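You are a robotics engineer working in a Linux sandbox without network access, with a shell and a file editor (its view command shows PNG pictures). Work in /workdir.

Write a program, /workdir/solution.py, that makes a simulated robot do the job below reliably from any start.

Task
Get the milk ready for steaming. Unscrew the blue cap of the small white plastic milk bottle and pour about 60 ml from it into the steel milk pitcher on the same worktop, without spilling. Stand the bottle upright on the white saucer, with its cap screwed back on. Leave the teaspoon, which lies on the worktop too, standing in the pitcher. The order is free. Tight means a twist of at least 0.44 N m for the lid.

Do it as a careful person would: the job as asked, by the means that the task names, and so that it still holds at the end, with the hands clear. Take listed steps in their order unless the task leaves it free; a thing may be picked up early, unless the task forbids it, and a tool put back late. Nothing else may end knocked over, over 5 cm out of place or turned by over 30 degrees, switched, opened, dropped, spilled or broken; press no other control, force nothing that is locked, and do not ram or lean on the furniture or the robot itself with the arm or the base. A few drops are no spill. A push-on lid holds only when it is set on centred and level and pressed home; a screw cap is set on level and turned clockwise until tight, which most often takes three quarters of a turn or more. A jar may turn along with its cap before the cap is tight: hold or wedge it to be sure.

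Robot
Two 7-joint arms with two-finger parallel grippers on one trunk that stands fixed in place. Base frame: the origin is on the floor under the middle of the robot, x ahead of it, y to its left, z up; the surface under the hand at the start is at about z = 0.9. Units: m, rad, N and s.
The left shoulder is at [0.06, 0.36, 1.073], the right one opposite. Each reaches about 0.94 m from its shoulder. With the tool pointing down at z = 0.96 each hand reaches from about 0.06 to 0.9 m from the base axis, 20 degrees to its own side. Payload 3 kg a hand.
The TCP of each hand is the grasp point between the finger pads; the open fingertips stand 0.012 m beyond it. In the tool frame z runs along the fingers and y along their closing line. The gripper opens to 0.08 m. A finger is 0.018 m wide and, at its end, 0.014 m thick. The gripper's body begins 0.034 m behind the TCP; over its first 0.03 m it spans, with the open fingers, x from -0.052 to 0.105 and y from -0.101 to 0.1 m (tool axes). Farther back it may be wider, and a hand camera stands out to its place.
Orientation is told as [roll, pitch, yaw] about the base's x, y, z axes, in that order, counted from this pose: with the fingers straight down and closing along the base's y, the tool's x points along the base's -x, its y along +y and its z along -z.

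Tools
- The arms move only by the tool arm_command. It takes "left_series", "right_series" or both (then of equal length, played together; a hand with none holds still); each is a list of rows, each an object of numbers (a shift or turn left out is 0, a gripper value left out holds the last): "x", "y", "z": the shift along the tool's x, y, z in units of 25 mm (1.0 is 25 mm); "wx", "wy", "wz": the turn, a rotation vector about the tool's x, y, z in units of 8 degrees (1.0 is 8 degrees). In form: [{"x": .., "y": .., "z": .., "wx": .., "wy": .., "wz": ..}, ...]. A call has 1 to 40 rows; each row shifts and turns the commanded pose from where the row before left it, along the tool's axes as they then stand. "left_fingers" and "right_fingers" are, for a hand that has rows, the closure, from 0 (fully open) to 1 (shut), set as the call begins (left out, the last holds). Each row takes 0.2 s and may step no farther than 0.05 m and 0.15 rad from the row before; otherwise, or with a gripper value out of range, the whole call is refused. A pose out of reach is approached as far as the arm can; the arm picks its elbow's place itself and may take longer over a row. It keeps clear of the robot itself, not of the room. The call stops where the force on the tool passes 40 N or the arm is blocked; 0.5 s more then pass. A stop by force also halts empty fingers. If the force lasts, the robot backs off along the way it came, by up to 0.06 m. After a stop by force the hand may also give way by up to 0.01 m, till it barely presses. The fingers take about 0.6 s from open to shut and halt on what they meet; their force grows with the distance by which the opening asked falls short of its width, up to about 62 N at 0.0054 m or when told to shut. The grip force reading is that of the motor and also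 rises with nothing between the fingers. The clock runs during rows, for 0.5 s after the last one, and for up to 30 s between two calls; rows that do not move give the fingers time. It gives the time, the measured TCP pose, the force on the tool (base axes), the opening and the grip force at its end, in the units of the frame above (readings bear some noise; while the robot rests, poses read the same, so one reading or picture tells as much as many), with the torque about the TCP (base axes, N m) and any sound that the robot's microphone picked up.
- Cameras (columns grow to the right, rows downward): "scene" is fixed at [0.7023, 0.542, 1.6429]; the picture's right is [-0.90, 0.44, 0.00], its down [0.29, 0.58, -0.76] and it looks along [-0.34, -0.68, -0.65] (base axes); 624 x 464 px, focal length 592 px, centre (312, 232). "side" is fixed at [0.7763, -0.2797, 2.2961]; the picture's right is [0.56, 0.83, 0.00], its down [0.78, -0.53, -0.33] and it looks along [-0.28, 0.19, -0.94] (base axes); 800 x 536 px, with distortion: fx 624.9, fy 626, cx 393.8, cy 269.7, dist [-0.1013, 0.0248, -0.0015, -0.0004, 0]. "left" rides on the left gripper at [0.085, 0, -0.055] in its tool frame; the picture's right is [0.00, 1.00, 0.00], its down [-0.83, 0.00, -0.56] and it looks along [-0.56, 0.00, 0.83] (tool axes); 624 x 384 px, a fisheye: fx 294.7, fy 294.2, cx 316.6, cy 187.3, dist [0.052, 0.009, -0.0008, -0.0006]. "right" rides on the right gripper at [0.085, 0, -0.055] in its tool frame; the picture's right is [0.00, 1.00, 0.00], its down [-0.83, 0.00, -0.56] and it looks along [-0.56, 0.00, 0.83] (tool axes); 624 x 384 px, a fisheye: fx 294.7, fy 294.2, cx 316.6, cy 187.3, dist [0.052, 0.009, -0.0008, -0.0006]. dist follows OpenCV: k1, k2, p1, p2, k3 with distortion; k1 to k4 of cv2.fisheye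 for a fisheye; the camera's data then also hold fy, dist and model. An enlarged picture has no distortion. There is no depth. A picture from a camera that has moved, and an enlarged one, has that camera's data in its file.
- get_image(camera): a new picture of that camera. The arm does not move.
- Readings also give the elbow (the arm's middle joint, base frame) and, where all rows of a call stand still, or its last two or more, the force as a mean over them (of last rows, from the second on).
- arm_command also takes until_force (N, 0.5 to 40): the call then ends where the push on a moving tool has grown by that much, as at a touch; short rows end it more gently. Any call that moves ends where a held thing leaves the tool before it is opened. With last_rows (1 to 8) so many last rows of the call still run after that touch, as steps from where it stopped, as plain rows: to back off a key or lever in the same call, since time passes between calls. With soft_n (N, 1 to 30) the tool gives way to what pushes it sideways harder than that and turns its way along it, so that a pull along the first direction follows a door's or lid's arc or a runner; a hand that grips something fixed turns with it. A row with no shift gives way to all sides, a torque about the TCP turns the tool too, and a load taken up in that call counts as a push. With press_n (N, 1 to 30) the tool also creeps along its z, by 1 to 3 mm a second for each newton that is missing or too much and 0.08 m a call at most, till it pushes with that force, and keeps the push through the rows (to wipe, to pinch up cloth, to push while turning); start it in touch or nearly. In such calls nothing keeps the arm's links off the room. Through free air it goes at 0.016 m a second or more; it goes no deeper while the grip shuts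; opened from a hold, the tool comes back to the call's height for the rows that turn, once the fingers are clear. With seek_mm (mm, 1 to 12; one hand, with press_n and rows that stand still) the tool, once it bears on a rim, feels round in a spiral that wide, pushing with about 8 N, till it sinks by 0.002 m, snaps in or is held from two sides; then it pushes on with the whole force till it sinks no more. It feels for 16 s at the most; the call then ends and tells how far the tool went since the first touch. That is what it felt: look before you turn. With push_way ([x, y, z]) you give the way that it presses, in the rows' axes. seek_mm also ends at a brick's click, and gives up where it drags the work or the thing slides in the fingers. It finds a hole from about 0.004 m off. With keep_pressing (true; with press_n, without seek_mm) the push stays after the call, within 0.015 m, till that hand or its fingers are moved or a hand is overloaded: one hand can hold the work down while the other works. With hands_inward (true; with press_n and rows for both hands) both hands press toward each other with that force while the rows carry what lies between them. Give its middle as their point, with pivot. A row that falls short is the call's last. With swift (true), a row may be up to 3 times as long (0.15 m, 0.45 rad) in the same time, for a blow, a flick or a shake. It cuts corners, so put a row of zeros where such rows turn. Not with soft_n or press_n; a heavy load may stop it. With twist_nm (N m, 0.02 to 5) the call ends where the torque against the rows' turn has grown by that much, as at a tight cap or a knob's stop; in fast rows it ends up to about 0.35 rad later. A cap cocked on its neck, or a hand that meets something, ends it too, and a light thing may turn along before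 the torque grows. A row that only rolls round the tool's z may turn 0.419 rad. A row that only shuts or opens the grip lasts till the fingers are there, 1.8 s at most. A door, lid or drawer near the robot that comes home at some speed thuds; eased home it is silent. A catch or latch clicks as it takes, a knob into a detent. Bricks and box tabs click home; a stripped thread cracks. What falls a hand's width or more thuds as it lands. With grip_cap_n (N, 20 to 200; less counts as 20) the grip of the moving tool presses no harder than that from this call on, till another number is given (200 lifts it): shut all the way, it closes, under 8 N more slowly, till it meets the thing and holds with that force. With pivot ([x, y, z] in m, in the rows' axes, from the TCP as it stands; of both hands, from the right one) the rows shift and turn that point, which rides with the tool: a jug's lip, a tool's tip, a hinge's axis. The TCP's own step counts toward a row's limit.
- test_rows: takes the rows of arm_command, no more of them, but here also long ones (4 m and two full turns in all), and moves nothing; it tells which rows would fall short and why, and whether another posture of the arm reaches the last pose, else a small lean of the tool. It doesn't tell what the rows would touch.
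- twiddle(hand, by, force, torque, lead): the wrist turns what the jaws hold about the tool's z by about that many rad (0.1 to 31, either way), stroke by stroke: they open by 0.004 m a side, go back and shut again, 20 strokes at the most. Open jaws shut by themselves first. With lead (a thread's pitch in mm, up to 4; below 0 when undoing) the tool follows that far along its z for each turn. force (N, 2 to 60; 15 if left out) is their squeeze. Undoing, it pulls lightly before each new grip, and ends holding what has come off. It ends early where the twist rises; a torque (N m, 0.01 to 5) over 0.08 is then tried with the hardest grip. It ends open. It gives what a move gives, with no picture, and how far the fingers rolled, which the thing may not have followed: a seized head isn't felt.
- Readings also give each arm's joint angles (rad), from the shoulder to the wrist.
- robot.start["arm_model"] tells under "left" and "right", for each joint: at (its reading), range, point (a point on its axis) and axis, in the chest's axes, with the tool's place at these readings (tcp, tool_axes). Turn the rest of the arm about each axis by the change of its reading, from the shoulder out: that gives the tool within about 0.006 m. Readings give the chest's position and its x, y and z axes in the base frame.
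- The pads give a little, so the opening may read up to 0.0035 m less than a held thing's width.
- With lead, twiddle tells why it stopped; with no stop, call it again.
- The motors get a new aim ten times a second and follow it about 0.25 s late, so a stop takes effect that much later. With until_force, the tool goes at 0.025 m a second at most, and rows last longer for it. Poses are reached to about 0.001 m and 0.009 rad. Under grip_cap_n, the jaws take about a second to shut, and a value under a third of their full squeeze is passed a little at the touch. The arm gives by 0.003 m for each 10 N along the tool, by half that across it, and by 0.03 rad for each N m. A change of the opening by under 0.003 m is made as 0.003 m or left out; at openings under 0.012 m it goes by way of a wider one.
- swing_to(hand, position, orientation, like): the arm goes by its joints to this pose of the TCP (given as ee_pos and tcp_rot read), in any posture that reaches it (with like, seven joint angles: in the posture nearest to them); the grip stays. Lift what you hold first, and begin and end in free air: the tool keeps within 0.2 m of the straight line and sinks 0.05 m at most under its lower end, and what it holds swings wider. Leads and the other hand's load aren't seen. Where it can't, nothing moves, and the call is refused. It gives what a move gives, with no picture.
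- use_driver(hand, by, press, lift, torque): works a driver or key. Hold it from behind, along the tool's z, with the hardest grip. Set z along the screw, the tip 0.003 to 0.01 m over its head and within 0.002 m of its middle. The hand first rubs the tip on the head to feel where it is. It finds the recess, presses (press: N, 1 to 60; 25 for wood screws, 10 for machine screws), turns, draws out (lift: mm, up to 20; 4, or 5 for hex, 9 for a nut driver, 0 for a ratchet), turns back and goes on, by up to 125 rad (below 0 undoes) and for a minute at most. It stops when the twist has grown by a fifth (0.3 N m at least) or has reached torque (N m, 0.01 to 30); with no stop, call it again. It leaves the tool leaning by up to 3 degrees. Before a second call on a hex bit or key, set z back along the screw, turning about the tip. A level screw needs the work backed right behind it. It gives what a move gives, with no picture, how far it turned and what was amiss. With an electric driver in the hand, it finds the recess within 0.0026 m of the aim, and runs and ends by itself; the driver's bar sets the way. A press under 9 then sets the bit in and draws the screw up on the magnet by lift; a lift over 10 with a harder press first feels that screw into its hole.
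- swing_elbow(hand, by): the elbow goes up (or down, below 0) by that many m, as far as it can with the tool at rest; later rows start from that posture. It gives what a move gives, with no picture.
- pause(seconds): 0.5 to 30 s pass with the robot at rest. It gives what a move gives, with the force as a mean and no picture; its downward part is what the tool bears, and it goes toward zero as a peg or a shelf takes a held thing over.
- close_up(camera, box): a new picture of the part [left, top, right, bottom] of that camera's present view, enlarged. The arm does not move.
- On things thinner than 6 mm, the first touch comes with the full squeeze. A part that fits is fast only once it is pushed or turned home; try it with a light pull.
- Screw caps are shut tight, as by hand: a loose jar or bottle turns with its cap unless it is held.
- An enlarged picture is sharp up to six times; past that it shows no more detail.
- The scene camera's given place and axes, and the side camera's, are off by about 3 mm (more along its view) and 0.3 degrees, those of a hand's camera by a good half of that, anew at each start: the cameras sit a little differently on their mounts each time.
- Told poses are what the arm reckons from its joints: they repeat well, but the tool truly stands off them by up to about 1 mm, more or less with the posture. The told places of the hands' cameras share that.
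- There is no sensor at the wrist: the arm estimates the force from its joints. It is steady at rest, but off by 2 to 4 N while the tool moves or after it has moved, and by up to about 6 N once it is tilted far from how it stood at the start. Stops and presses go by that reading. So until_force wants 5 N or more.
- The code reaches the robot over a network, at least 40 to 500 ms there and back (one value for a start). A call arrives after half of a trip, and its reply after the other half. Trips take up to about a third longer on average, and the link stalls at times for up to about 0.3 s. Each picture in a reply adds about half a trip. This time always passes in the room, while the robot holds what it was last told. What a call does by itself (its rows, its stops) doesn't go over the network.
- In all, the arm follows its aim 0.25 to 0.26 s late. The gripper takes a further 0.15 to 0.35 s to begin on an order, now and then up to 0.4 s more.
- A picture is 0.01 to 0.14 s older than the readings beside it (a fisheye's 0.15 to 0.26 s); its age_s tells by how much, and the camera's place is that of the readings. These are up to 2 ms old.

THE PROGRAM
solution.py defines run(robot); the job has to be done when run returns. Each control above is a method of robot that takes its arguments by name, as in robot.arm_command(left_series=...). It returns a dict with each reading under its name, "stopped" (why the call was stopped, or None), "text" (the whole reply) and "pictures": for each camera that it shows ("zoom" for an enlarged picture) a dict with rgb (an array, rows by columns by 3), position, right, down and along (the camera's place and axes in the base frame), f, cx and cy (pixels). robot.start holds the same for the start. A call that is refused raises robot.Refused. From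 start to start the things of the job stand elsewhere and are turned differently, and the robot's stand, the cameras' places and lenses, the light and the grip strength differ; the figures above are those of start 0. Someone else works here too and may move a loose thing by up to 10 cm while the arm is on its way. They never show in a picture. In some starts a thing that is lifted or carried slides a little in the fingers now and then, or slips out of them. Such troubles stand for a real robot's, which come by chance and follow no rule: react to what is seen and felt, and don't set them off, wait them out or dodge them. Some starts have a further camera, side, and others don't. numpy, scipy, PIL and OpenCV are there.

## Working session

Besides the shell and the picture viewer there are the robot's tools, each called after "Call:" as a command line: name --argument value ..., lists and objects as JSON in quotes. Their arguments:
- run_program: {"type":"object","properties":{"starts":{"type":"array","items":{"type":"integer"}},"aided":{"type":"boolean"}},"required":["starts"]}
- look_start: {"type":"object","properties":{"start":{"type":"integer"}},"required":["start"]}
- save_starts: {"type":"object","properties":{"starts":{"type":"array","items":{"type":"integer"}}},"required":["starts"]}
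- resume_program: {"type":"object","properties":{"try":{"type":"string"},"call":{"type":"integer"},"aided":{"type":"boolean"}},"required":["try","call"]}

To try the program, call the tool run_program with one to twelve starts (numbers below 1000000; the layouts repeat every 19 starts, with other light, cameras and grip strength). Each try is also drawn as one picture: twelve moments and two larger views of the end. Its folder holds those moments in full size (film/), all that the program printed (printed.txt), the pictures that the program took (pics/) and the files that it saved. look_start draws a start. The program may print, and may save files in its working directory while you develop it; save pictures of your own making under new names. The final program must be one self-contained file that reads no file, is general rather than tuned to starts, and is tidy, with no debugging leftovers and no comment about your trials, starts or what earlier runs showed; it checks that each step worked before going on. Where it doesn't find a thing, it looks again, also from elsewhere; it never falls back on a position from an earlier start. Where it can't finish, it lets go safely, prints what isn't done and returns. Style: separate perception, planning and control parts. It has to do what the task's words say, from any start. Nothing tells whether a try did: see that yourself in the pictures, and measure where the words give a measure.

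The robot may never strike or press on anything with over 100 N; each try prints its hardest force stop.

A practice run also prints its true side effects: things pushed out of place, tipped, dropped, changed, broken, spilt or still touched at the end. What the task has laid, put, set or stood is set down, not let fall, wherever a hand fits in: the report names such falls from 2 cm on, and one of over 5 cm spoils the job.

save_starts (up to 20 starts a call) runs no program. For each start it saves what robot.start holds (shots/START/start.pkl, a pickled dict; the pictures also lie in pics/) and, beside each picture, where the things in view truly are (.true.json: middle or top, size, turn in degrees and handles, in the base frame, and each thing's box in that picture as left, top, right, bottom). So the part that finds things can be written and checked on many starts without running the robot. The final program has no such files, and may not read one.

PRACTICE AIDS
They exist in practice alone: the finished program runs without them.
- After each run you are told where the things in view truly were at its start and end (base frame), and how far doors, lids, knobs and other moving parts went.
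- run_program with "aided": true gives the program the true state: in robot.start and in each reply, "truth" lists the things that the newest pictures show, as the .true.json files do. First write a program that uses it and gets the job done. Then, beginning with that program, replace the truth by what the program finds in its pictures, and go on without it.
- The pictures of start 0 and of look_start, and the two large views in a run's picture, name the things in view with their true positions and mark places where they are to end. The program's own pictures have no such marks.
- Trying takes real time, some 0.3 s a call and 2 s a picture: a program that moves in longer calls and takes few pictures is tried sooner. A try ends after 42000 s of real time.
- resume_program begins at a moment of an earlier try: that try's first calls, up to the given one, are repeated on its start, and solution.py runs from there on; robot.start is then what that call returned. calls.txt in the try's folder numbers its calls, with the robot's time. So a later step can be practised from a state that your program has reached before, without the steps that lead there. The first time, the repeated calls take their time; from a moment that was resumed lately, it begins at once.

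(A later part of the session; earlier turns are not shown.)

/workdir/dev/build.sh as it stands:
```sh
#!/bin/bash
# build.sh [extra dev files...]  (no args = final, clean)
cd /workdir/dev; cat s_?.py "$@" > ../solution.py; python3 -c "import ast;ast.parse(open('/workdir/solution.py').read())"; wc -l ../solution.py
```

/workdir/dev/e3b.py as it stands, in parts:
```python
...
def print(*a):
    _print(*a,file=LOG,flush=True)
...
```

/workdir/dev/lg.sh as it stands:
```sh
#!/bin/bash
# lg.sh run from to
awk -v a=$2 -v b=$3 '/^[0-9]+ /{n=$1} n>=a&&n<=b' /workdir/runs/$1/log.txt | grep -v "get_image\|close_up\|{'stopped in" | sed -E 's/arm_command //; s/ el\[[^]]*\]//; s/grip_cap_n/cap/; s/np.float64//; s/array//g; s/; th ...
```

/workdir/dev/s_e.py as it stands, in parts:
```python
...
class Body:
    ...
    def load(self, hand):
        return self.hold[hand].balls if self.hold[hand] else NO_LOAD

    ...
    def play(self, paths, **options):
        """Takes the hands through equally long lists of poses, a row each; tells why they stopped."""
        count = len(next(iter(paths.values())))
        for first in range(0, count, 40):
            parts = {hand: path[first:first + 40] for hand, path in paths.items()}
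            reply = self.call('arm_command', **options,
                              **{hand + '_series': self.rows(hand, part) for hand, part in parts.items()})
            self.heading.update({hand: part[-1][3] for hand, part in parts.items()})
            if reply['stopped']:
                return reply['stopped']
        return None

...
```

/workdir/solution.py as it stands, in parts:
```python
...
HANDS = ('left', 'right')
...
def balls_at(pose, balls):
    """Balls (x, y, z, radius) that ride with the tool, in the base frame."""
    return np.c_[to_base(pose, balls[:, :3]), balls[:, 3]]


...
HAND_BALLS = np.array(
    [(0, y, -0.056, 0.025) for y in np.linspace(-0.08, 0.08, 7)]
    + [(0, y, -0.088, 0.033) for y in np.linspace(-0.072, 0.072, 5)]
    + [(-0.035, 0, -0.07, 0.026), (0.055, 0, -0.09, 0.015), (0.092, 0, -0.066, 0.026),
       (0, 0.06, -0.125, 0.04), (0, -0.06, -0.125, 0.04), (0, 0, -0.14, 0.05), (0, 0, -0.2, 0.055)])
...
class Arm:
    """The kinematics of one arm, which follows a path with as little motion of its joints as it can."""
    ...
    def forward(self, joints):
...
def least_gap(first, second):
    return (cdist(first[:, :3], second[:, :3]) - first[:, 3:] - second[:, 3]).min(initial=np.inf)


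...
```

```bash
cd /workdir/dev && for r in 41 56; do echo == $r; grep -E "\| r \[" ../runs/016_start$r/log.txt | sed -E 's/arm_command //; s/F\[[^]]*\]//; s/\| l .* \| r/| r/' | cut -c1-170 | awk 'NR>5' | head -32; done; ls ../runs/016_start41 ../runs/016_start41/film
```

```text
== 41
18 t=23.9 survey/survey {left: 21, right: 21} | r [0.7204, -0.2198, 1.19] [0.002, -0.007, 0.003] F[-0.5, 2.3, 1.7] g0.08 0.0 el[0.26, -0.33, 1.33] 
23 t=56.8 park/travel {right: 22} | r [0.4202, -0.5491, 1.3722] [-0.002, 0.004, 0.0]  g0.08 0.0 el[0.02, -0.37, 1.4] 
41 t=83.6 open_bottle/hand_over {right: 1, right_fingers: 0.0, grip_cap_n: 200} | r [0.4203, -0.549, 1.3722] [-0.002, 0.004, 0.0]  g0.08 0.0 el[0.02, -0.37, 1.4] 
42 t=92.2 open_bottle/hand_over {right: 40} | r [0.5238, -0.0553, 1.1528] [-0.04, -1.524, 1.588]  g0.08 0.1 el[0.11, -0.35, 1.39] 
43 t=93.7 open_bottle/hand_over {right: 4} | r [0.5207, -0.049, 1.1496] [-1.721, -1.571, -2.993]  g0.08 0.0 el[0.12, -0.34, 1.39] 
44 t=96.0 open_bottle/hand_over {right: 8} | r [0.5196, 0.0391, 1.15] [-1.702, -1.571, -3.012]  g0.08 0.0 el[0.14, -0.32, 1.39] 
45 t=98.9 hand_over/take {right: 9, right_fingers: 1.0, grip_cap_n: 50} | r [0.5195, 0.0392, 1.1497] [-1.66, -1.571, -3.054]  g0.0663 51.0 el[0.14, -0.32, 1.39] 
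55 t=137.4 pour/go {right: 17} | r [0.4565, 0.0534, 1.1358] [0.0, -1.384, 2.116]  g0.0663 50.5 el[0.17, -0.31, 1.38] 
60 t=146.0 attempt/pour {right: 13} | r [0.4641, 0.041, 1.0438] [0.009, -1.19, 2.112]  g0.0663 50.4 el[0.19, -0.3, 1.37] 
65 t=149.3 pour/fill {right: 6} | r [0.475, 0.0234, 1.0082] [-0.005, -0.869, 2.117]  g0.0663 50.7 el[0.18, -0.3, 1.37] 
69 t=151.4 pour/fill {right: 2} | r [0.4777, 0.0165, 1.0054] [-0.002, -0.735, 2.114]  g0.0663 51.0 el[0.17, -0.3, 1.37] 
71 t=152.8 pour/fill {right: 2} | r [0.4807, 0.0138, 1.0045] [-0.004, -0.597, 2.119]  g0.0663 50.4 el[0.16, -0.3, 1.38] 
73 t=154.1 pour/fill {right: 2} | r [0.4824, 0.0113, 1.0059] [-0.002, -0.501, 2.117]  g0.0663 50.7 el[0.16, -0.29, 1.38] 
75 t=155.5 pour/fill {right: 2} | r [0.4817, 0.0098, 1.0078] [-0.002, -0.43, 2.117]  g0.0663 50.7 el[0.16, -0.29, 1.38] 
77 t=156.8 pour/fill {right: 2} | r [0.4825, 0.0104, 1.009] [-0.002, -0.375, 2.116]  g0.0663 50.1 el[0.15, -0.29, 1.38] 
79 t=158.2 pour/fill {right: 2} | r [0.4833, 0.0099, 1.0127] [0.005, -0.331, 2.119]  g0.0663 50.6 el[0.15, -0.29, 1.38] 
81 t=159.7 pour/fill {right: 2} | r [0.4823, 0.0093, 1.0131] [-0.007, -0.304, 2.123]  g0.0663 50.6 el[0.15, -0.29, 1.38] 
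83 t=161.0 pour/fill {right: 2} | r [0.4837, 0.0096, 1.0164] [0.0, -0.267, 2.11]  g0.0663 50.9 el[0.15, -0.29, 1.38] 
85 t=163.2 pour/fill {right: 2} | r [0.4819, 0.0092, 1.0173] [0.002, -0.248, 2.119]  g0.0663 50.7 el[0.15, -0.3, 1.38] 
87 t=165.3 pour/fill {right: 2} | r [0.4833, 0.0104, 1.0198] [0.0, -0.225, 2.117]  g0.066 50.8 el[0.17, -0.32, 1.38] 
89 t=167.1 pour/fill {right: 2} | r [0.4824, 0.0098, 1.0214] [-0.005, -0.201, 2.119]  g0.066 50.4 el[0.18, -0.34, 1.38] 
91 t=170.2 pour/fill {right: 11} | r [0.4825, 0.0114, 1.0065] [-0.003, -0.478, 2.113]  g0.066 49.9 el[0.21, -0.37, 1.36] 
93 t=172.3 pour/fill {right: 6} | r [0.4824, 0.0089, 1.021] [0.002, -0.206, 2.118]  g0.066 50.0 el[0.18, -0.34, 1.38] 
95 t=173.7 pour/fill {right: 2} | r [0.4823, 0.0101, 1.0214] [0.0, -0.188, 2.117]  g0.066 49.8 el[0.18, -0.34, 1.37] 
97 t=176.1 pour/fill {right: 7} | r [0.4827, 0.012, 1.0073] [-0.01, -0.478, 2.124]  g0.066 50.0 el[0.21, -0.37, 1.36] 
99 t=179.2 pour/fill {right: 11} | r [0.4646, 0.039, 1.0434] [0.005, -1.183, 2.11]  g0.066 49.7 el[0.29, -0.48, 1.27] 
101 t=183.0 attempt/pour {right: 14} | r [0.4557, 0.0538, 1.1362] [-0.002, -1.387, 2.115]  g0.066 50.8 el[0.29, -0.49, 1.26] 
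103 t=191.1 present_bottle/travel {right: 16} | r [0.5171, 0.0351, 1.1485] [-0.043, -1.524, 1.621]  g0.0654 45.5 el[0.3, -0.53, 1.22] | STOP stopped in row 16 (right hand
105 t=194.6 present_bottle/travel {right: 3} | r [0.519, 0.0341, 1.1496] [-0.105, -1.533, 1.679]  g0.0654 46.1 el[0.3, -0.54, 1.21] 
111 t=200.3 present_bottle/travel {right: 3} | r [0.5191, 0.0341, 1.1493] [-0.134, -1.531, 1.707]  g0.0654 46.0 el[0.3, -0.54, 1.21] | STOP stopped in row 2 (right hand):
113 t=202.2 present_bottle/travel {right: 3} | r [0.5186, 0.033, 1.1492] [-0.101, -1.529, 1.676]  g0.0654 46.1 el[0.3, -0.54, 1.21] | STOP stopped in row 3 (right hand): 
115 t=205.4 present_bottle/travel {right: 3} | r [0.5183, 0.0326, 1.1494] [-0.185, -1.529, 1.757]  g0.0654 45.8 el[0.29, -0.54, 1.21] | STOP stopped in row 2 (right hand)
== 56
18 t=22.6 survey/survey {left: 21, right: 21} | r [0.7201, -0.2199, 1.1901] [0.0, -0.002, 0.009] F[-0.5, 1.3, 1.8] g0.0799 0.0 el[0.26, -0.33, 1.33] 
23 t=53.8 park/travel {right: 22} | r [0.419, -0.5487, 1.3706] [0.002, 0.003, -0.005]  g0.0799 0.0 el[0.02, -0.37, 1.4] 
41 t=79.9 open_bottle/hand_over {right: 1, right_fingers: 0.0, grip_cap_n: 200} | r [0.4192, -0.5485, 1.3706] [0.0, 0.003, -0.005]  g0.0799 0.0 el[0.02, -0.37, 1.4] 
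42 t=88.5 open_bottle/hand_over {right: 40} | r [0.5237, -0.0543, 1.1547] [-0.009, -1.525, 1.555]  g0.0799 0.1 el[0.11, -0.35, 1.4] 
43 t=90.0 open_bottle/hand_over {right: 4} | r [0.5203, -0.0497, 1.1498] [0.524, -1.567, 1.048]  g0.0799 0.0 el[0.12, -0.35, 1.39] 
44 t=92.2 open_bottle/hand_over {right: 8} | r [0.5193, 0.0396, 1.1498] [2.796, -1.567, -1.225]  g0.0799 0.1 el[0.14, -0.32, 1.39] 
45 t=95.5 hand_over/take {right: 9, right_fingers: 1.0, grip_cap_n: 50} | r [0.5193, 0.0396, 1.1499] [2.925, -1.567, -1.351]  g0.0676 39.6 el[0.14, -0.32, 1.39] 
55 t=135.5 pour/go {right: 24} | r [0.4342, 0.0202, 1.1347] [-0.009, -1.386, 2.468]  g0.0672 37.2 el[0.2, -0.3, 1.36] 
60 t=144.0 attempt/pour {right: 14} | r [0.4447, 0.0095, 1.0414] [0.016, -1.183, 2.451]  g0.0672 37.1 el[0.22, -0.29, 1.35] 
65 t=146.9 pour/fill {right: 6} | r [0.4608, -0.0046, 1.0045] [-0.002, -0.869, 2.463]  g0.0672 37.5 el[0.2, -0.29, 1.36] 
69 t=149.5 pour/fill {right: 2} | r [0.4666, -0.0077, 1.0025] [0.001, -0.723, 2.461]  g0.0672 38.2 el[0.19, -0.29, 1.36] 
71 t=150.7 pour/fill {right: 2} | r [0.4701, -0.0123, 1.0016] [0.002, -0.592, 2.459]  g0.0672 37.2 el[0.18, -0.29, 1.37] 
73 t=151.9 pour/fill {right: 2} | r [0.4726, -0.0121, 1.0026] [-0.002, -0.494, 2.461]  g0.0672 36.8 el[0.17, -0.29, 1.37] 
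75 t=153.3 pour/fill {right: 2} | r [0.4724, -0.0144, 1.0033] [-0.002, -0.424, 2.461]  g0.0672 37.1 el[0.16, -0.29, 1.38] 
77 t=155.5 pour/fill {right: 2} | r [0.4741, -0.014, 1.0073] [0.002, -0.37, 2.459]  g0.0672 36.9 el[0.17, -0.31, 1.38] 
79 t=157.5 pour/fill {right: 2} | r [0.4738, -0.0158, 1.0076] [0.005, -0.337, 2.463]  g0.0672 36.9 el[0.19, -0.35, 1.37] 
81 t=159.2 pour/fill {right: 2} | r [0.4739, -0.0142, 1.0104] [0.002, -0.295, 2.461]  g0.0672 37.0 el[0.22, -0.39, 1.36] 
83 t=160.7 pour/fill {right: 2} | r [0.4744, -0.015, 1.0125] [-0.002, -0.26, 2.464]  g0.0672 37.1 el[0.23, -0.41, 1.35] 
85 t=162.0 pour/fill {right: 2} | r [0.4746, -0.0151, 1.0139] [0.002, -0.241, 2.456]  g0.0672 37.0 el[0.24, -0.42, 1.34] 
87 t=163.2 pour/fill {right: 2} | r [0.4746, -0.0149, 1.0152] [-0.002, -0.223, 2.463]  g0.0672 36.8 el[0.24, -0.42, 1.33] 
89 t=164.4 pour/fill {right: 2} | r [0.474, -0.0142, 1.0168] [-0.002, -0.215, 2.461]  g0.0672 37.0 el[0.25, -0.43, 1.33] 
91 t=165.7 pour/fill {right: 2} | r [0.4742, -0.0155, 1.0166] [0.0, -0.203, 2.459]  g0.0672 37.0 el[0.25, -0.43, 1.33] 
93 t=166.9 pour/fill {right: 2} | r [0.4738, -0.0141, 1.0186] [0.005, -0.197, 2.459]  g0.0672 36.7 el[0.26, -0.44, 1.32] 
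95 t=169.7 pour/fill {right: 10} | r [0.4731, -0.0138, 1.0034] [-0.002, -0.467, 2.463]  g0.0672 36.7 el[0.29, -0.47, 1.28] 
97 t=172.8 pour/fill {right: 11} | r [0.4621, -0.0044, 1.0035] [0.0, -0.84, 2.463]  g0.0672 36.8 el[0.32, -0.49, 1.23] | STOP stopped in row 8 (right hand): the arm was b
98 t=176.1 attempt/pour {right: 24} | r [0.4528, 0.0027, 1.0366] [-0.002, -0.983, 2.463]  g0.0672 37.2 el[0.31, -0.49, 1.23] | STOP stopped in row 10 (right hand): the ar
101 t=186.6 present_bottle/travel {right: 31} | r [0.4863, 0.0216, 1.0964] [-0.018, -1.258, 2.019]  g0.0672 36.7 el[0.3, -0.53, 1.21] | STOP stopped in row 17 (right hand
103 t=190.3 present_bottle/travel {right: 16} | r [0.4865, 0.0225, 1.0956] [-0.03, -1.255, 2.028]  g0.0672 37.1 el[0.3, -0.53, 1.21] | STOP stopped in row 3 (right hand):
105 t=193.8 present_bottle/travel {right: 16} | r [0.4884, 0.024, 1.0991] [-0.038, -1.267, 2.011]  g0.0672 36.9 el[0.3, -0.54, 1.21] | STOP stopped in row 4 (right hand):
107 t=204.4 hold_bottle_aside/travel {right: 40} | r [0.5142, -0.3813, 1.3788] [0.007, -1.508, 1.182]  g0.0659 38.2 el[0.02, -0.66, 1.2] 
108 t=207.2 hold_bottle_aside/travel {right: 10} | r [0.5198, -0.4809, 1.3793] [-2.503, -1.568, -2.782]  g0.0659 38.1 el[-0.02, -0.66, 1.18] 
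119 t=237.0 present_bottle/travel {right: 40} | r [0.5174, 0.0389, 1.2562] [-0.094, -1.52, 1.669]  g0.0658 37.1 el[0.3, -0.54, 1.21] | STOP stopped in row 40 (right hand)
../runs/016_start41:
calls.txt
film
film.png
log.txt
pics
printed.txt
room.pkl
solution.py
v003.pkl
v004.pkl
v005.pkl
v006.pkl
v008.pkl
v009.pkl
v011.pkl
v012.pkl
v013.pkl
v014.pkl
v016.pkl
v017.pkl
v019.pkl
v020.pkl
v021.pkl
v022.pkl
v026.pkl
v027.pkl
v030.pkl
v031.pkl
v035.pkl
v036.pkl
v038.pkl
v039.pkl
v049.pkl
v050.pkl
v051.pkl
v052.pkl
v058.pkl
v059.pkl
v061.pkl
v062.pkl
v063.pkl
v064.pkl
v066.pkl
v067.pkl
v068.pkl
v070.pkl
v072.pkl
v074.pkl
v076.pkl
v078.pkl
v080.pkl
v082.pkl
v084.pkl
v086.pkl
v088.pkl
v090.pkl
v092.pkl
v094.pkl
v096.pkl
v098.pkl
v100.pkl
v107.pkl
v108.pkl
v109.pkl
v110.pkl
v122.pkl
v123.pkl

../runs/016_start41/film:
00_0s.png
01_13s.png
02_57s.png
03_70s.png
04_81s.png
05_122s.png
06_137s.png
07_163s.png
08_183s.png
09_204s.png
10_245s.png
11_270s.png
```

```bash
cd /workdir/dev && cat > jt.py <<'E'
import pickle,glob,sys,numpy as np
np.set_printoptions(precision=2,suppress=True,linewidth=200)
for r in sys.argv[1:]:
    print('==',r); last=None
    for f in sorted(glob.glob(f'/workdir/runs/{r}/v*.pkl')):
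        d=pickle.load(open(f,'rb'))
        j=d['state']['right'][1]
        if d['hold']['right'] and d['hold']['right'][0]=='body' and (last is None or np.abs(j-last).max()>0.06):
            print(f[-7:-4],d['where'][-2:],j,d['pose']['right']); last=j
E
python3 jt.py 016_start41 016_start56 016_start44 016_start45 016_start55; python3 - <<'E'
import pickle
R=pickle.load(open('/workdir/runs/016_start41/room.pkl','rb'))
print(R['start']['arm_model']['right'])
E
```

```text
== 016_start41
049 ['view_mouth', 'measure'] [ 0.38  0.02  0.08  2.23  1.87  1.23 -2.31] [ 0.52  0.04  1.15  1.57  0.   -1.57]
058 ['still_there', 'spot'] [ 0.37  0.13  0.08  2.06  1.36  1.53 -2.19] [ 0.46  0.05  1.14  2.12  0.   -1.38]
061 ['still_there', 'spot'] [ 0.39  0.21  0.08  2.09  1.22  1.37 -2.27] [ 0.46  0.04  1.04  2.12  0.   -1.19]
066 ['fill', 'measure'] [ 0.45  0.18  0.07  2.11  0.98  1.14 -2.17] [ 0.47  0.02  1.01  2.11 -0.   -0.87]
070 ['fill', 'gauge'] [ 0.48  0.15  0.07  2.13  0.86  1.06 -2.08] [ 0.48  0.02  1.01  2.11 -0.   -0.74]
072 ['fill', 'gauge'] [ 0.51  0.13  0.07  2.13  0.72  1.   -1.98] [ 0.48  0.01  1.    2.12 -0.   -0.6 ]
074 ['fill', 'gauge'] [ 0.53  0.12  0.07  2.13  0.61  0.96 -1.9 ] [ 0.48  0.01  1.01  2.12 -0.   -0.5 ]
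076 ['fill', 'gauge'] [ 0.55  0.11  0.07  2.13  0.53  0.94 -1.83] [ 0.48  0.01  1.01  2.12 -0.   -0.43]
078 ['fill', 'gauge'] [ 0.56  0.1   0.07  2.13  0.46  0.93 -1.77] [ 0.48  0.01  1.01  2.12 -0.   -0.38]
082 ['fill', 'gauge'] [ 0.57  0.09  0.07  2.13  0.37  0.92 -1.7 ] [ 0.48  0.01  1.01  2.12 -0.01 -0.3 ]
086 ['fill', 'gauge'] [ 0.2   0.1   0.46  2.12  0.26  0.93 -1.61] [ 0.48  0.01  1.02  2.12  0.   -0.25]
088 ['fill', 'gauge'] [-0.34  0.16  1.03  2.12  0.11  0.91 -1.5 ] [ 0.48  0.01  1.02  2.12  0.   -0.22]
090 ['fill', 'gauge'] [-0.49  0.2   1.2   2.12  0.01  0.91 -1.43] [ 0.48  0.01  1.02  2.12 -0.   -0.2 ]
092 ['fill', 'gauge'] [-0.61  0.34  1.27  2.16  0.21  0.84 -1.61] [ 0.48  0.01  1.01  2.11 -0.   -0.48]
094 ['fill', 'gauge'] [-0.48  0.21  1.19  2.12  0.02  0.92 -1.43] [ 0.48  0.01  1.02  2.12  0.   -0.21]
098 ['fill', 'gauge'] [-0.63  0.36  1.3   2.16  0.17  0.83 -1.59] [ 0.48  0.01  1.01  2.12 -0.01 -0.48]
100 ['fill', 'gauge'] [-0.79  0.85  1.46  2.17  0.46  0.83 -1.85] [ 0.46  0.04  1.04  2.11  0.   -1.18]
107 ['view_mouth', 'measure'] [-0.92  1.16  1.76  2.29  0.88  0.21 -2.04] [ 0.52  0.03  1.15  1.58 -0.01 -1.53]
122 ['mind_load', 'measure'] [-2.18  1.15  2.15  2.2   0.52  0.81 -1.33] [ 0.52 -0.48  1.38  1.    0.01 -1.57]
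== 016_start56
049 ['view_mouth', 'measure'] [ 0.42  0.02  0.04  2.23  1.87  1.23 -2.31] [ 0.52  0.04  1.15  1.58 -0.01 -1.58]
058 ['still_there', 'spot'] [ 0.38  0.23  0.03  1.9   1.13  1.86 -2.24] [ 0.43  0.02  1.13  2.46 -0.   -1.39]
061 ['still_there', 'spot'] [ 0.4   0.3   0.02  1.94  0.97  1.66 -2.35] [ 0.44  0.01  1.04  2.46  0.01 -1.18]
066 ['fill', 'measure'] [ 0.46  0.25  0.01  2.    0.78  1.41 -2.33] [ 0.46 -0.    1.    2.46 -0.   -0.87]
070 ['fill', 'gauge'] [ 0.5   0.21  0.01  2.02  0.69  1.31 -2.28] [ 0.47 -0.01  1.    2.46  0.   -0.72]
072 ['fill', 'gauge'] [ 0.53  0.17  0.01  2.06  0.59  1.22 -2.22] [ 0.47 -0.01  1.    2.46  0.   -0.59]
074 ['fill', 'gauge'] [ 0.55  0.14  0.01  2.08  0.51  1.15 -2.17] [ 0.47 -0.01  1.    2.46 -0.   -0.49]
078 ['fill', 'gauge'] [ 0.05  0.12  0.56  2.11  0.33  1.06 -2.03] [ 0.47 -0.01  1.01  2.46  0.   -0.37]
080 ['fill', 'gauge'] [-0.53  0.23  1.17  2.12  0.13  1.02 -1.89] [ 0.47 -0.02  1.01  2.46  0.   -0.34]
082 ['fill', 'gauge'] [-0.7   0.39  1.4   2.13 -0.12  1.01 -1.71] [ 0.47 -0.01  1.01  2.46  0.   -0.3 ]
084 ['fill', 'gauge'] [-0.75  0.5   1.47  2.13 -0.28  1.02 -1.59] [ 0.47 -0.01  1.01  2.46 -0.   -0.26]
086 ['fill', 'gauge'] [-0.76  0.54  1.5   2.12 -0.35  1.04 -1.53] [ 0.47 -0.02  1.01  2.46  0.   -0.24]
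088 ['fill', 'gauge'] [-0.76  0.58  1.52  2.12 -0.41  1.06 -1.49] [ 0.47 -0.01  1.02  2.46 -0.   -0.22]
092 ['fill', 'gauge'] [-0.77  0.62  1.54  2.12 -0.48  1.08 -1.44] [ 0.47 -0.02  1.02  2.46 -0.   -0.2 ]
096 ['fill', 'gauge'] [-0.76  0.85  1.52  2.09 -0.43  1.11 -1.49] [ 0.47 -0.01  1.    2.46 -0.   -0.47]
111 ['mind_load', 'measure'] [-2.04  1.37  2.15  2.22  0.17  0.73 -1.1 ] [ 0.52 -0.48  1.38  1.   -0.   -1.57]
== 016_start44
049 ['view_mouth', 'measure'] [ 0.39  0.02  0.07  2.23  1.86  1.23 -2.31] [ 0.52  0.04  1.15  1.58 -0.   -1.57]
058 ['still_there', 'spot'] [ 0.56  0.28  0.17  1.82  2.24  0.5  -2.43] [ 0.61  0.14  1.13  1.11 -0.   -1.41]
061 ['still_there', 'spot'] [ 0.57  0.3   0.17  1.87  2.07  0.38 -2.29] [ 0.6   0.12  1.07  1.1   0.   -1.2 ]
066 ['fill', 'measure'] [ 0.61  0.31  0.16  1.94  1.44  0.23 -1.7 ] [ 0.59  0.1   1.03  1.11 -0.   -0.9 ]
070 ['fill', 'gauge'] [ 0.69  0.3   0.05  1.99  1.04  0.27 -1.3 ] [ 0.59  0.09  1.02  1.1   0.01 -0.75]
072 ['fill', 'gauge'] [ 0.79  0.3  -0.08  1.99  0.71  0.37 -0.99] [ 0.58  0.09  1.02  1.11 -0.   -0.61]
074 ['fill', 'gauge'] [ 0.84  0.3  -0.15  1.96  0.55  0.46 -0.84] [ 0.58  0.09  1.02  1.1   0.   -0.52]
076 ['fill', 'gauge'] [ 0.86  0.3  -0.18  1.93  0.46  0.52 -0.76] [ 0.58  0.09  1.02  1.11 -0.   -0.46]
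080 ['fill', 'gauge'] [ 0.88  0.31 -0.2   1.91  0.4   0.58 -0.7 ] [ 0.58  0.09  1.02  1.1  -0.   -0.41]
084 ['fill', 'gauge'] [ 0.89  0.32 -0.21  1.87  0.35  0.65 -0.67] [ 0.58  0.08  1.02  1.11 -0.   -0.36]
086 ['fill', 'gauge'] [ 0.76  0.3  -0.04  1.99  0.76  0.35 -1.03] [ 0.58  0.09  1.02  1.11  0.   -0.63]
088 ['fill', 'gauge'] [ 0.49  0.3   0.25  1.87  2.07  0.37 -2.31] [ 0.6   0.12  1.07  1.11  0.   -1.21]
093 ['view_mouth', 'measure'] [ 0.31 -0.01  0.15  2.2   1.83  1.18 -2.23] [ 0.52  0.04  1.17  1.57  0.01 -1.53]
== 016_start45
050 ['view_mouth', 'measure'] [ 0.41  0.02  0.04  2.23  1.87  1.23 -2.3 ] [ 0.52  0.04  1.15  1.57  0.   -1.57]
059 ['still_there', 'spot'] [ 0.51  0.14  0.12  2.02  2.01  0.71 -2.28] [ 0.58  0.09  1.14  1.27  0.01 -1.39]
062 ['still_there', 'spot'] [ 0.52  0.23  0.12  2.06  1.92  0.61 -2.28] [ 0.57  0.08  1.04  1.27  0.01 -1.19]
067 ['fill', 'measure'] [ 0.58  0.24  0.1   2.08  1.46  0.44 -1.89] [ 0.57  0.06  1.01  1.28  0.   -0.88]
071 ['fill', 'gauge'] [ 0.62  0.23  0.06  2.1   1.15  0.41 -1.58] [ 0.56  0.05  1.    1.27  0.   -0.74]
073 ['fill', 'gauge'] [ 0.68  0.22 -0.01  2.1   0.85  0.45 -1.31] [ 0.56  0.05  1.    1.27  0.   -0.6 ]
075 ['fill', 'gauge'] [ 0.72  0.23 -0.06  2.08  0.64  0.5  -1.13] [ 0.56  0.05  1.    1.27 -0.   -0.51]
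077 ['fill', 'gauge'] [ 0.74  0.23 -0.09  2.05  0.52  0.57 -1.02] [ 0.56  0.04  1.01  1.27  0.01 -0.43]
079 ['fill', 'gauge'] [ 0.76  0.23 -0.11  2.03  0.44  0.61 -0.95] [ 0.56  0.04  1.01  1.28 -0.   -0.38]
083 ['fill', 'gauge'] [ 0.77  0.24 -0.13  2.    0.37  0.66 -0.89] [ 0.56  0.04  1.01  1.28 -0.   -0.34]
089 ['fill', 'gauge'] [ 0.67  0.23 -0.    2.09  0.8   0.45 -1.27] [ 0.56  0.05  1.    1.27 -0.   -0.58]
091 ['fill', 'gauge'] [ 0.77  0.24 -0.12  1.99  0.32  0.69 -0.84] [ 0.56  0.04  1.01  1.27 -0.   -0.3 ]
093 ['fill', 'gauge'] [ 0.65  0.23  0.02  2.09  0.8   0.46 -1.27] [ 0.56  0.05  1.    1.27  0.01 -0.59]
095 ['fill', 'gauge'] [ 0.46  0.23  0.19  2.06  1.92  0.6  -2.29] [ 0.57  0.08  1.04  1.27 -0.   -1.19]
100 ['view_mouth', 'measure'] [ 0.33 -0.01  0.13  2.25  1.84  1.2  -2.28] [ 0.52  0.03  1.15  1.56  0.01 -1.54]
== 016_start55
050 ['view_mouth', 'measure'] [ 0.41  0.02  0.04  2.23  1.87  1.23 -2.31] [ 0.52  0.04  1.15  1.57 -0.   -1.57]
059 ['still_there', 'spot'] [ 0.42  0.76  0.03  1.14  1.4   1.47 -1.89] [ 0.67  0.14  1.13  1.97  0.01 -1.4 ]
062 ['still_there', 'spot'] [ 0.45  0.82 -0.02  1.18  1.26  1.4  -1.96] [ 0.67  0.12  1.04  1.97 -0.   -1.21]
067 ['fill', 'measure'] [ 0.57  0.82 -0.18  1.16  1.06  1.33 -1.89] [ 0.68  0.1   1.    1.98  0.   -0.89]
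071 ['fill', 'gauge'] [ 0.62  0.8  -0.23  1.17  0.96  1.3  -1.84] [ 0.68  0.1   1.    1.97 -0.   -0.75]
073 ['fill', 'gauge'] [ 0.67  0.81 -0.28  1.14  0.85  1.3  -1.78] [ 0.69  0.09  1.    1.98  0.01 -0.61]
075 ['fill', 'gauge'] [ 0.7   0.8  -0.31  1.13  0.78  1.28 -1.73] [ 0.69  0.09  1.    1.97 -0.   -0.52]
079 ['fill', 'gauge'] [ 0.74  0.81 -0.35  1.11  0.7   1.29 -1.69] [ 0.69  0.09  1.    1.97  0.   -0.42]
085 ['fill', 'gauge'] [ 0.64  0.81 -0.24  1.14  0.85  1.29 -1.78] [ 0.69  0.09  1.    1.98  0.   -0.64]
087 ['fill', 'gauge'] [ 0.77  0.81 -0.39  1.09  0.66  1.3  -1.66] [ 0.69  0.09  1.01  1.97 -0.   -0.36]
091 ['fill', 'gauge'] [ 0.65  0.81 -0.27  1.14  0.86  1.3  -1.78] [ 0.69  0.09  1.    1.97  0.01 -0.63]
093 ['fill', 'gauge'] [ 0.45  0.82 -0.02  1.17  1.25  1.4  -1.96] [ 0.67  0.12  1.04  1.97 -0.   -1.2 ]
098 ['view_mouth', 'measure'] [ 0.38  0.01  0.08  2.23  1.84  1.21 -2.29] [ 0.52  0.04  1.15  1.57  0.   -1.55]
{'at': [0.04922, -0.45187, 0.08255, 2.10783, 0.03613, 1.48144, 0.12025], 'range': [[-2.86234, 2.86234], [-1.72788, 1.72788], [-2.86234, 2.86234], [0.10472, 3.03687], [-2.86234, 2.86234], [-0.57596, 3.12414], [-3.64774, 2.07694]], 'point': [[0.06, -0.36, 0.0], [0.06, -0.36, 0.0], [-0.0778, -0.3668, 0.2843], [-0.0043, -0.3564, 0.3202], [0.3823, -0.3066, 0.3692], [0.3823, -0.3066, 0.3692], [0.4699, -0.296, 0.2624]], 'axis': [[0.0, 0.0, 1.0], [-0.0492, 0.9988, 0.0], [-0.4361, -0.0215, 0.8997], [-0.1231, 0.9917, -0.036], [0.9891, 0.1196, -0.0864], [-0.12, 0.9928, 0.0001], [0.0028, 0.0004, -1.0]], 'slides': [False, False, False, False, False, False, False], 'tcp': [0.4702, -0.296, 0.1624], 'tool_axes': [[-1.0, 0.0, -0.0028], [0.0, 1.0, 0.0004], [0.0028, 0.0004, -1.0]]}
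```

```bash
cd /workdir/dev && ./build.sh >/dev/null && cp ../solution.py /tmp/sol_clean.py && ./build.sh wrap.py >/dev/null && cat > jt2.py <<'E'
import pickle,glob,sys,numpy as np
sys.path.insert(0,'/tmp'); from sol_clean import *
np.set_printoptions(precision=2,suppress=True,linewidth=200)
for r in sorted(glob.glob('/workdir/runs/016_*')):
    R=pickle.load(open(r+'/room.pkl','rb')); A={h:Arm(R['start'],h) for h in HANDS}
    rows=[]
    for f in sorted(glob.glob(f'{r}/v*.pkl')):
        d=pickle.load(open(f,'rb'))
        if 'gauge' not in d['where']: continue
        B={}
        for h in HANDS:
            p,j=d['state'][h]; pts=A[h].forward(j)[2]
            B[h]=np.vstack([balls_at(p,HAND_BALLS),np.c_[np.linspace(pts[3],pts[5],6),[0.06]*6]])
        j=d['state']['right'][1]
        tcp,ax,pts,sp=A['right'].forward(j); J=np.vstack([np.cross(sp,tcp-pts).T,sp.T])
        rows.append((j,least_gap(B['left'],B['right']),np.sqrt(np.linalg.det(J@J.T)),np.linalg.svd(J)[1][-1],pts[3]))
    if not rows: continue
    print(r[-2:],'left',d['pose']['left'],'head',round(d['pose']['right'][3],2),'minJ2',min(x[0][1] for x in rows),'J3 range',min(x[0][2] for x in rows),max(x[0][2] for x in rows),'gap',round(min(x[1] for x in rows),3),'manip',round(min(x[2] for x in rows),3),'smin',round(min(x[3] for x in rows),3), 'elbow',min(x[4][2] for x in rows).round(2))
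E
python3 jt2.py
```

```text
38 left [ 0.42  0.12  1.11 -0.59 -0.   -0.  ] head 1.57 minJ2 -0.138 J3 range 0.051 0.161 gap 0.107 manip 0.072 smin 0.207 elbow 1.37
39 left [ 0.42  0.34  1.38  0.    0.   -0.01] head 0.42 minJ2 -0.253 J3 range -0.017 0.297 gap 0.11 manip 0.054 smin 0.213 elbow 1.4
40 left [ 0.42  0.34  1.38 -0.    0.   -0.  ] head 0.33 minJ2 0.024 J3 range 0.101 0.138 gap 0.125 manip 0.062 smin 0.209 elbow 1.38
41 left [ 0.42 -0.08  0.97 -0.88  0.01  0.  ] head 1.0 minJ2 0.091 J3 range 0.07 1.456 gap 0.066 manip 0.037 smin 0.082 elbow 1.27
44 left [ 0.42  0.34  1.38  0.    0.   -0.  ] head 0.76 minJ2 0.297 J3 range -0.215 0.251 gap 0.191 manip 0.042 smin 0.109 elbow 1.35
45 left [ 0.59  0.15  1.2  -0.38  0.   -0.01] head -0.0 minJ2 0.222 J3 range -0.14 0.19 gap 0.126 manip 0.053 smin 0.154 elbow 1.36
46 left [ 0.42  0.34  1.38  0.   -0.   -0.  ] head 2.35 minJ2 -0.319 J3 range 0.115 0.449 gap 0.139 manip 0.021 smin 0.094 elbow 1.4
49 left [ 0.42  0.34  1.38 -0.   -0.   -0.  ] head 0.82 minJ2 -0.272 J3 range -0.258 0.288 gap 0.069 manip 0.051 smin 0.206 elbow 1.4
52 left [ 0.75  0.28  0.94  1.72 -0.01  0.49] head 0.0 minJ2 -0.148 J3 range 0.365 0.592 gap 0.115 manip 0.015 smin 0.055 elbow 1.39
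54 left [ 0.79  0.09  1.06 -3.15 -0.    0.61] head 0.0 minJ2 0.035 J3 range 0.23 0.339 gap 0.129 manip 0.028 smin 0.097 elbow 1.38
55 left [ 0.65  0.19  1.2  -0.29 -0.    0.  ] head 0.0 minJ2 0.799 J3 range -0.387 -0.017 gap 0.087 manip 0.08 smin 0.089 elbow 1.23
56 left [ 0.58  0.04  0.97 -0.55  0.02 -0.01] head 1.0 minJ2 0.122 J3 range 0.007 1.559 gap 0.029 manip 0.042 smin 0.093 elbow 1.28
```

```bash
cd /workdir/dev && cat > jt3.py <<'E'
import pickle,glob,sys,numpy as np
sys.path.insert(0,'/tmp'); from sol_clean import *
np.set_printoptions(precision=2,suppress=True,linewidth=200)
for r in ['41','56','49','55']:
    r='/workdir/runs/016_start'+r
    R=pickle.load(open(r+'/room.pkl','rb')); A={h:Arm(R['start'],h) for h in HANDS}
    first=True
    for f in sorted(glob.glob(f'{r}/v*.pkl')):
        d=pickle.load(open(f,'rb'))
        if 'gauge' not in d['where']: continue
        B={}
        for h in HANDS:
            p,j=d['state'][h]; pts=A[h].forward(j)[2]
            B[h]=np.vstack([balls_at(p,HAND_BALLS),np.c_[np.linspace(pts[3],pts[5],6),[0.06]*6]])
        if first: print(r[-2:],'left',d['pose']['left'],'right',d['pose']['right']); first=False
        D=cdist(B['left'][:,:3],B['right'][:,:3])-B['left'][:,3:]-B['right'][:,3]
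        i,k=np.unravel_index(D.argmin(),D.shape)
        print('  ',f[-7:-4],d['state']['right'][1][[0,2]],round(D.min(),3),i,k,end=';')
    print()
E
python3 jt3.py
```

```text
41 left [ 0.33  0.1   1.19  0.02  0.   -0.28] right [ 0.46  0.04  1.04  2.12  0.   -1.19]
   064 [0.39 0.08] 0.143 0 23;   068 [0.45 0.07] 0.12 0 23;   070 [0.48 0.07] 0.108 0 23;   072 [0.51 0.07] 0.095 0 23;   074 [0.53 0.07] 0.087 0 23;   076 [0.55 0.07] 0.081 0 23;   078 [0.56 0.07] 0.075 0 23;   080 [0.57 0.07] 0.071 0 23;   082 [0.57 0.07] 0.07 0 23;   084 [0.58 0.07] 0.066 0 23;   086 [0.2  0.46] 0.068 0 24;   088 [-0.34  1.03] 0.071 0 24;   090 [-0.49  1.2 ] 0.072 0 24;   092 [-0.61  1.27] 0.113 0 24;   094 [-0.48  1.19] 0.073 0 24;   096 [-0.5   1.21] 0.072 0 24;   098 [-0.63  1.3 ] 0.114 0 24;   100 [-0.79  1.46] 0.17 0 6;
56 left [ 0.3   0.02  1.19  0.36  0.   -0.28] right [ 0.44  0.01  1.04  2.46  0.01 -1.18]
   064 [0.4  0.02] 0.085 0 22;   068 [0.46 0.01] 0.066 0 22;   070 [0.5  0.01] 0.055 0 22;   072 [0.53 0.01] 0.045 7 22;   074 [0.55 0.01] 0.038 7 22;   076 [0.56 0.02] 0.029 0 23;   078 [0.05 0.56] 0.03 0 23;   080 [-0.53  1.17] 0.042 0 23;   082 [-0.7  1.4] 0.057 0 23;   084 [-0.75  1.47] 0.065 0 23;   086 [-0.76  1.5 ] 0.068 0 23;   088 [-0.76  1.52] 0.071 0 23;   090 [-0.76  1.53] 0.071 0 23;   092 [-0.77  1.54] 0.072 0 23;   094 [-0.76  1.56] 0.076 0 24;   096 [-0.76  1.52] 0.123 0 23;
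49 left [ 0.27  0.04  1.19 -0.17  0.   -0.28] right [ 0.39 -0.04  1.04  1.93  0.01 -1.21]
   064 [0.37 0.01] 0.146 0 23;   068 [0.38 0.07] 0.126 0 23;   070 [0.37 0.1 ] 0.116 0 23;   072 [0.37 0.15] 0.102 0 23;   074 [0.36 0.18] 0.095 0 23;   076 [0.35 0.2 ] 0.09 0 23;   078 [0.34 0.23] 0.085 0 23;   080 [0.34 0.24] 0.081 0 23;   082 [0.33 0.26] 0.077 0 24;   084 [0.33 0.27] 0.075 0 24;   086 [0.32 0.28] 0.073 0 24;   088 [0.32 0.29] 0.07 0 24;   090 [0.43 0.18] 0.069 0 24;   092 [0.43 0.18] 0.069 0 24;   094 [ 0.62 -0.07] 0.1 0 23;   096 [ 0.64 -0.26] 0.149 0 23;
55 left [ 0.55  0.2   1.19 -0.12  0.   -0.28] right [ 0.67  0.12  1.04  1.97 -0.   -1.21]
   065 [ 0.45 -0.02] 0.171 0 23;   069 [ 0.57 -0.18] 0.15 0 23;   071 [ 0.62 -0.23] 0.137 0 23;   073 [ 0.67 -0.28] 0.121 0 23;   075 [ 0.7  -0.31] 0.109 0 23;   077 [ 0.72 -0.33] 0.101 0 23;   079 [ 0.74 -0.35] 0.097 0 23;   081 [ 0.75 -0.36] 0.092 0 23;   083 [ 0.76 -0.37] 0.089 0 23;   085 [ 0.64 -0.24] 0.124 0 23;   087 [ 0.77 -0.39] 0.088 0 23;   089 [ 0.77 -0.39] 0.087 0 23;   091 [ 0.65 -0.27] 0.124 0 23;   093 [ 0.45 -0.02] 0.169 0 23;
```

```bash
cd /workdir/dev && grep -l "left the tool" ../runs/*/log.txt; for r in 39 44 54; do echo == $r; n=$(grep -m1 "left the tool" ../runs/016_start$r/log.txt | cut -d' ' -f1); ./lg.sh 016_start$r $((n-7)) $((n+2)) 230; done; cat ../runs/016_start39/printed.txt | head -20
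```

```text
../runs/009_start41/log.txt
../runs/014_start38/log.txt
../runs/014_start40/log.txt
../runs/016_start39/log.txt
../runs/016_start44/log.txt
../runs/016_start46/log.txt
../runs/016_start52/log.txt
../runs/016_start54/log.txt
== 39
   refine bottle [ 0.5012 -0.1614  0.9     0.    ] 0.56
151 t=302.4 bring_bottle/lift {until_force: 8.0, right: 16} | r [0.5009, -0.1617, 1.0513] [0.004, 0.003, 0.431] F[-3.4, 0.4, 1.0] g0.0698 0.0 
152 t=306.2 lift/take {right: 9, right_fingers: 1.0, cap: 45} | r [0.5009, -0.1618, 1.0513] [0.005, 0.003, 0.431] F[-3.4, 0.1, 0.7] g0.0415 40.3 
      T milk bottle [0.499, -0.163, 0.977] -153.0 0
      T lid [0.499, -0.163, 1.049] -159.0 0
153 t=307.8 bring_bottle/lift {right: 5} | r [0.501, -0.1617, 1.081] [0.005, 0.003, 0.431] F[-2.3, -0.6, -4.4] g0.0415 39.8 
      T milk bottle [0.499, -0.163, 1.007] -154.0 0
      T lid [0.499, -0.163, 1.079] -159.0 0
      T milk bottle [0.5, -0.163, 1.006] -154.0 0
      T milk bottle [0.499, -0.163, 1.006] -154.0 0
   held bottle shift [-1.2  0.1  0.8] swing -0.9 at [ 0.5001 -0.1613  1.0865] fit 0.53
   choose ('right', ([ 0.6835, -0.2165,  1.0585,  0.2272,  0.004 ,  0.019 ]), 0.01) 1.4 s
157 t=310.7 approach/go {right: 23} | r [0.5004, -0.1619, 1.1885] [0.005, 0.007, 0.431] F[-0.3, 0.3, -2.2] g0.018 0.1 | STOP row 7 (right hand): the held thing left the tool
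    {'heard': 'thud', 'row 7 (right hand)': 'the held thing left the tool
      T milk bottle [0.425, -0.094, 0.936] -128.0 90
      T milk pitcher [0.377, 0.018, 0.948] 20.0 0
      T lid [0.369, -0.05, 0.936] -128.0 90
   TROUBLE the right hand did not get where it was sent (row 7 (right hand): the held thing left the tool
158 t=312.8 attempt/recover pause {seconds: 1.5} 
159 t=314.6 attempt/recover {right: 6} | r [0.5005, -0.1623, 1.2791] [0.005, 0.005, 0.431] F[-2.0, 0.2, -2.6] g0.0 25.6 
   choose ('right', ([ 0.4993, -0.1616,  1.052 ,  0.4241,  0.    ,  0.    ]), 0.0) 0.4 s
== 44
   refine bottle [ 0.5022 -0.1226  0.9     0.    ] 0.82
130 t=276.8 lift/approach {right: 5, right_fingers: 0.125, cap: 200} | r [0.4992, -0.1198, 1.1418] [0.0, 0.002, 0.502] F[1.2, -0.6, 2.4] g0.0695 0.2 
131 t=278.5 lift/approach {right: 5} | r [0.5025, -0.1229, 1.0819] [0.0, 0.002, 0.502] F[2.9, -0.1, 3.6] g0.0695 0.1 
   refine bottle [ 0.5023 -0.122   0.9     0.    ] 0.64
134 t=282.6 bring_bottle/lift {until_force: 8.0, right: 15} | r [0.5017, -0.1219, 1.0528] [0.0, 0.002, 0.494] F[0.9, -0.2, 1.7] g0.0695 0.0 
135 t=286.2 lift/take {right: 9, right_fingers: 1.0, cap: 45} | r [0.5016, -0.1217, 1.0523] [-0.002, -0.002, 0.494] F[0.5, -1.3, 2.4] g0.0403 37.9 
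      T milk bottle [0.5, -0.123, 0.977] -63.0 0
      T lid [0.5, -0.122, 1.049] -74.0 0
136 t=287.5 bring_bottle/lift {right: 5} | r [0.5012, -0.1213, 1.0827] [0.0, -0.003, 0.494] F[0.7, 1.1, -1.5] g0.0353 0.1 | STOP row 5 (right hand): the held thing left the tool
      T milk bottle [0.498, -0.126, 0.976] -60.0 0
      T lid [0.498, -0.126, 1.049] -72.0 0
   TROUBLE the right hand did not get where it was sent (row 5 (right hand): the held thing left the tool
137 t=289.7 attempt/recover pause {seconds: 1.5} 
138 t=291.5 attempt/recover {right: 6} | r [0.5011, -0.1217, 1.1733] [0.0, -0.003, 0.494] F[1.7, 1.0, -0.7] g0.0 3.4 
   choose ('right', ([ 0.5019, -0.1214,  1.052 ,  0.4952,  0.    ,  0.    ]), 0.13) 1.2 s
== 54
   refine bottle [ 0.5551 -0.094   0.9     0.    ] 0.59
32 t=69.1 bring_bottle/lift {until_force: 8.0, left: 16} | l [0.5549, -0.0937, 1.0522] [-0.003, 0.004, -0.745] F[-0.3, 1.6, -0.2] g0.0701 0.1 
33 t=72.7 lift/take {left: 9, left_fingers: 1.0, cap: 45} | l [0.5549, -0.0938, 1.0522] [0.004, -0.005, -0.745] F[0.4, 1.2, -0.3] g0.0408 41.7 
      T milk bottle [0.553, -0.094, 0.977] -108.0 0
      T lid [0.553, -0.094, 1.049] -108.0 0
34 t=74.5 bring_bottle/lift {left: 5} | l [0.5552, -0.0929, 1.0814] [-0.007, 0.0, -0.746] F[0.7, 0.3, -6.7] g0.0408 41.2 
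      T milk bottle [0.553, -0.093, 1.006] -108.0 1
      T lid [0.553, -0.093, 1.078] -108.0 1
      T lid [0.554, -0.093, 1.078] -108.0 1
   held bottle shift [-0.8  0.7  0.7] swing 1.5 at [ 0.5546 -0.0925  1.0859] fit 0.53
37 t=77.0 hand_over/travel {left: 25} | l [0.5554, -0.0937, 1.1382] [-0.003, 0.005, -0.745] F[1.1, 0.6, 0.1] g0.0187 0.0 | STOP row 4 (left hand): the held thing left the tool
      T milk bottle [0.552, -0.095, 0.978] -109.0 3
      T lid [0.551, -0.098, 1.05] -109.0 3
   TROUBLE the left hand did not get where it was sent (row 4 (left hand): the held thing left the tool
38 t=79.3 attempt/recover pause {seconds: 1.5} 
      T milk bottle [0.554, -0.091, 0.976] -109.0 0
      T lid [0.554, -0.091, 1.048] -109.0 0
39 t=81.3 attempt/recover {left: 6} | l [0.5555, -0.0939, 1.2283] [-0.003, 0.005, -0.745] F[0.6, 0.8, -1.1] g0.0 35.4 
   choose ('left', ([ 0.5548, -0.0931,  1.052 , -0.7412,  0.    ,  0.    ]), 0.0) 0.9 s
Trouble: the right hand did not get where it was sent (stopped in row 7 (right hand): the held thing left the tool; the commanded pose is now the measured one)
Trouble: the bottle is not to be seen
Trouble: the bottle is not to be seen
Trouble: the bottle is not to be seen
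Not done: standing the bottle on the saucer, standing the spoon in the pitcher
```

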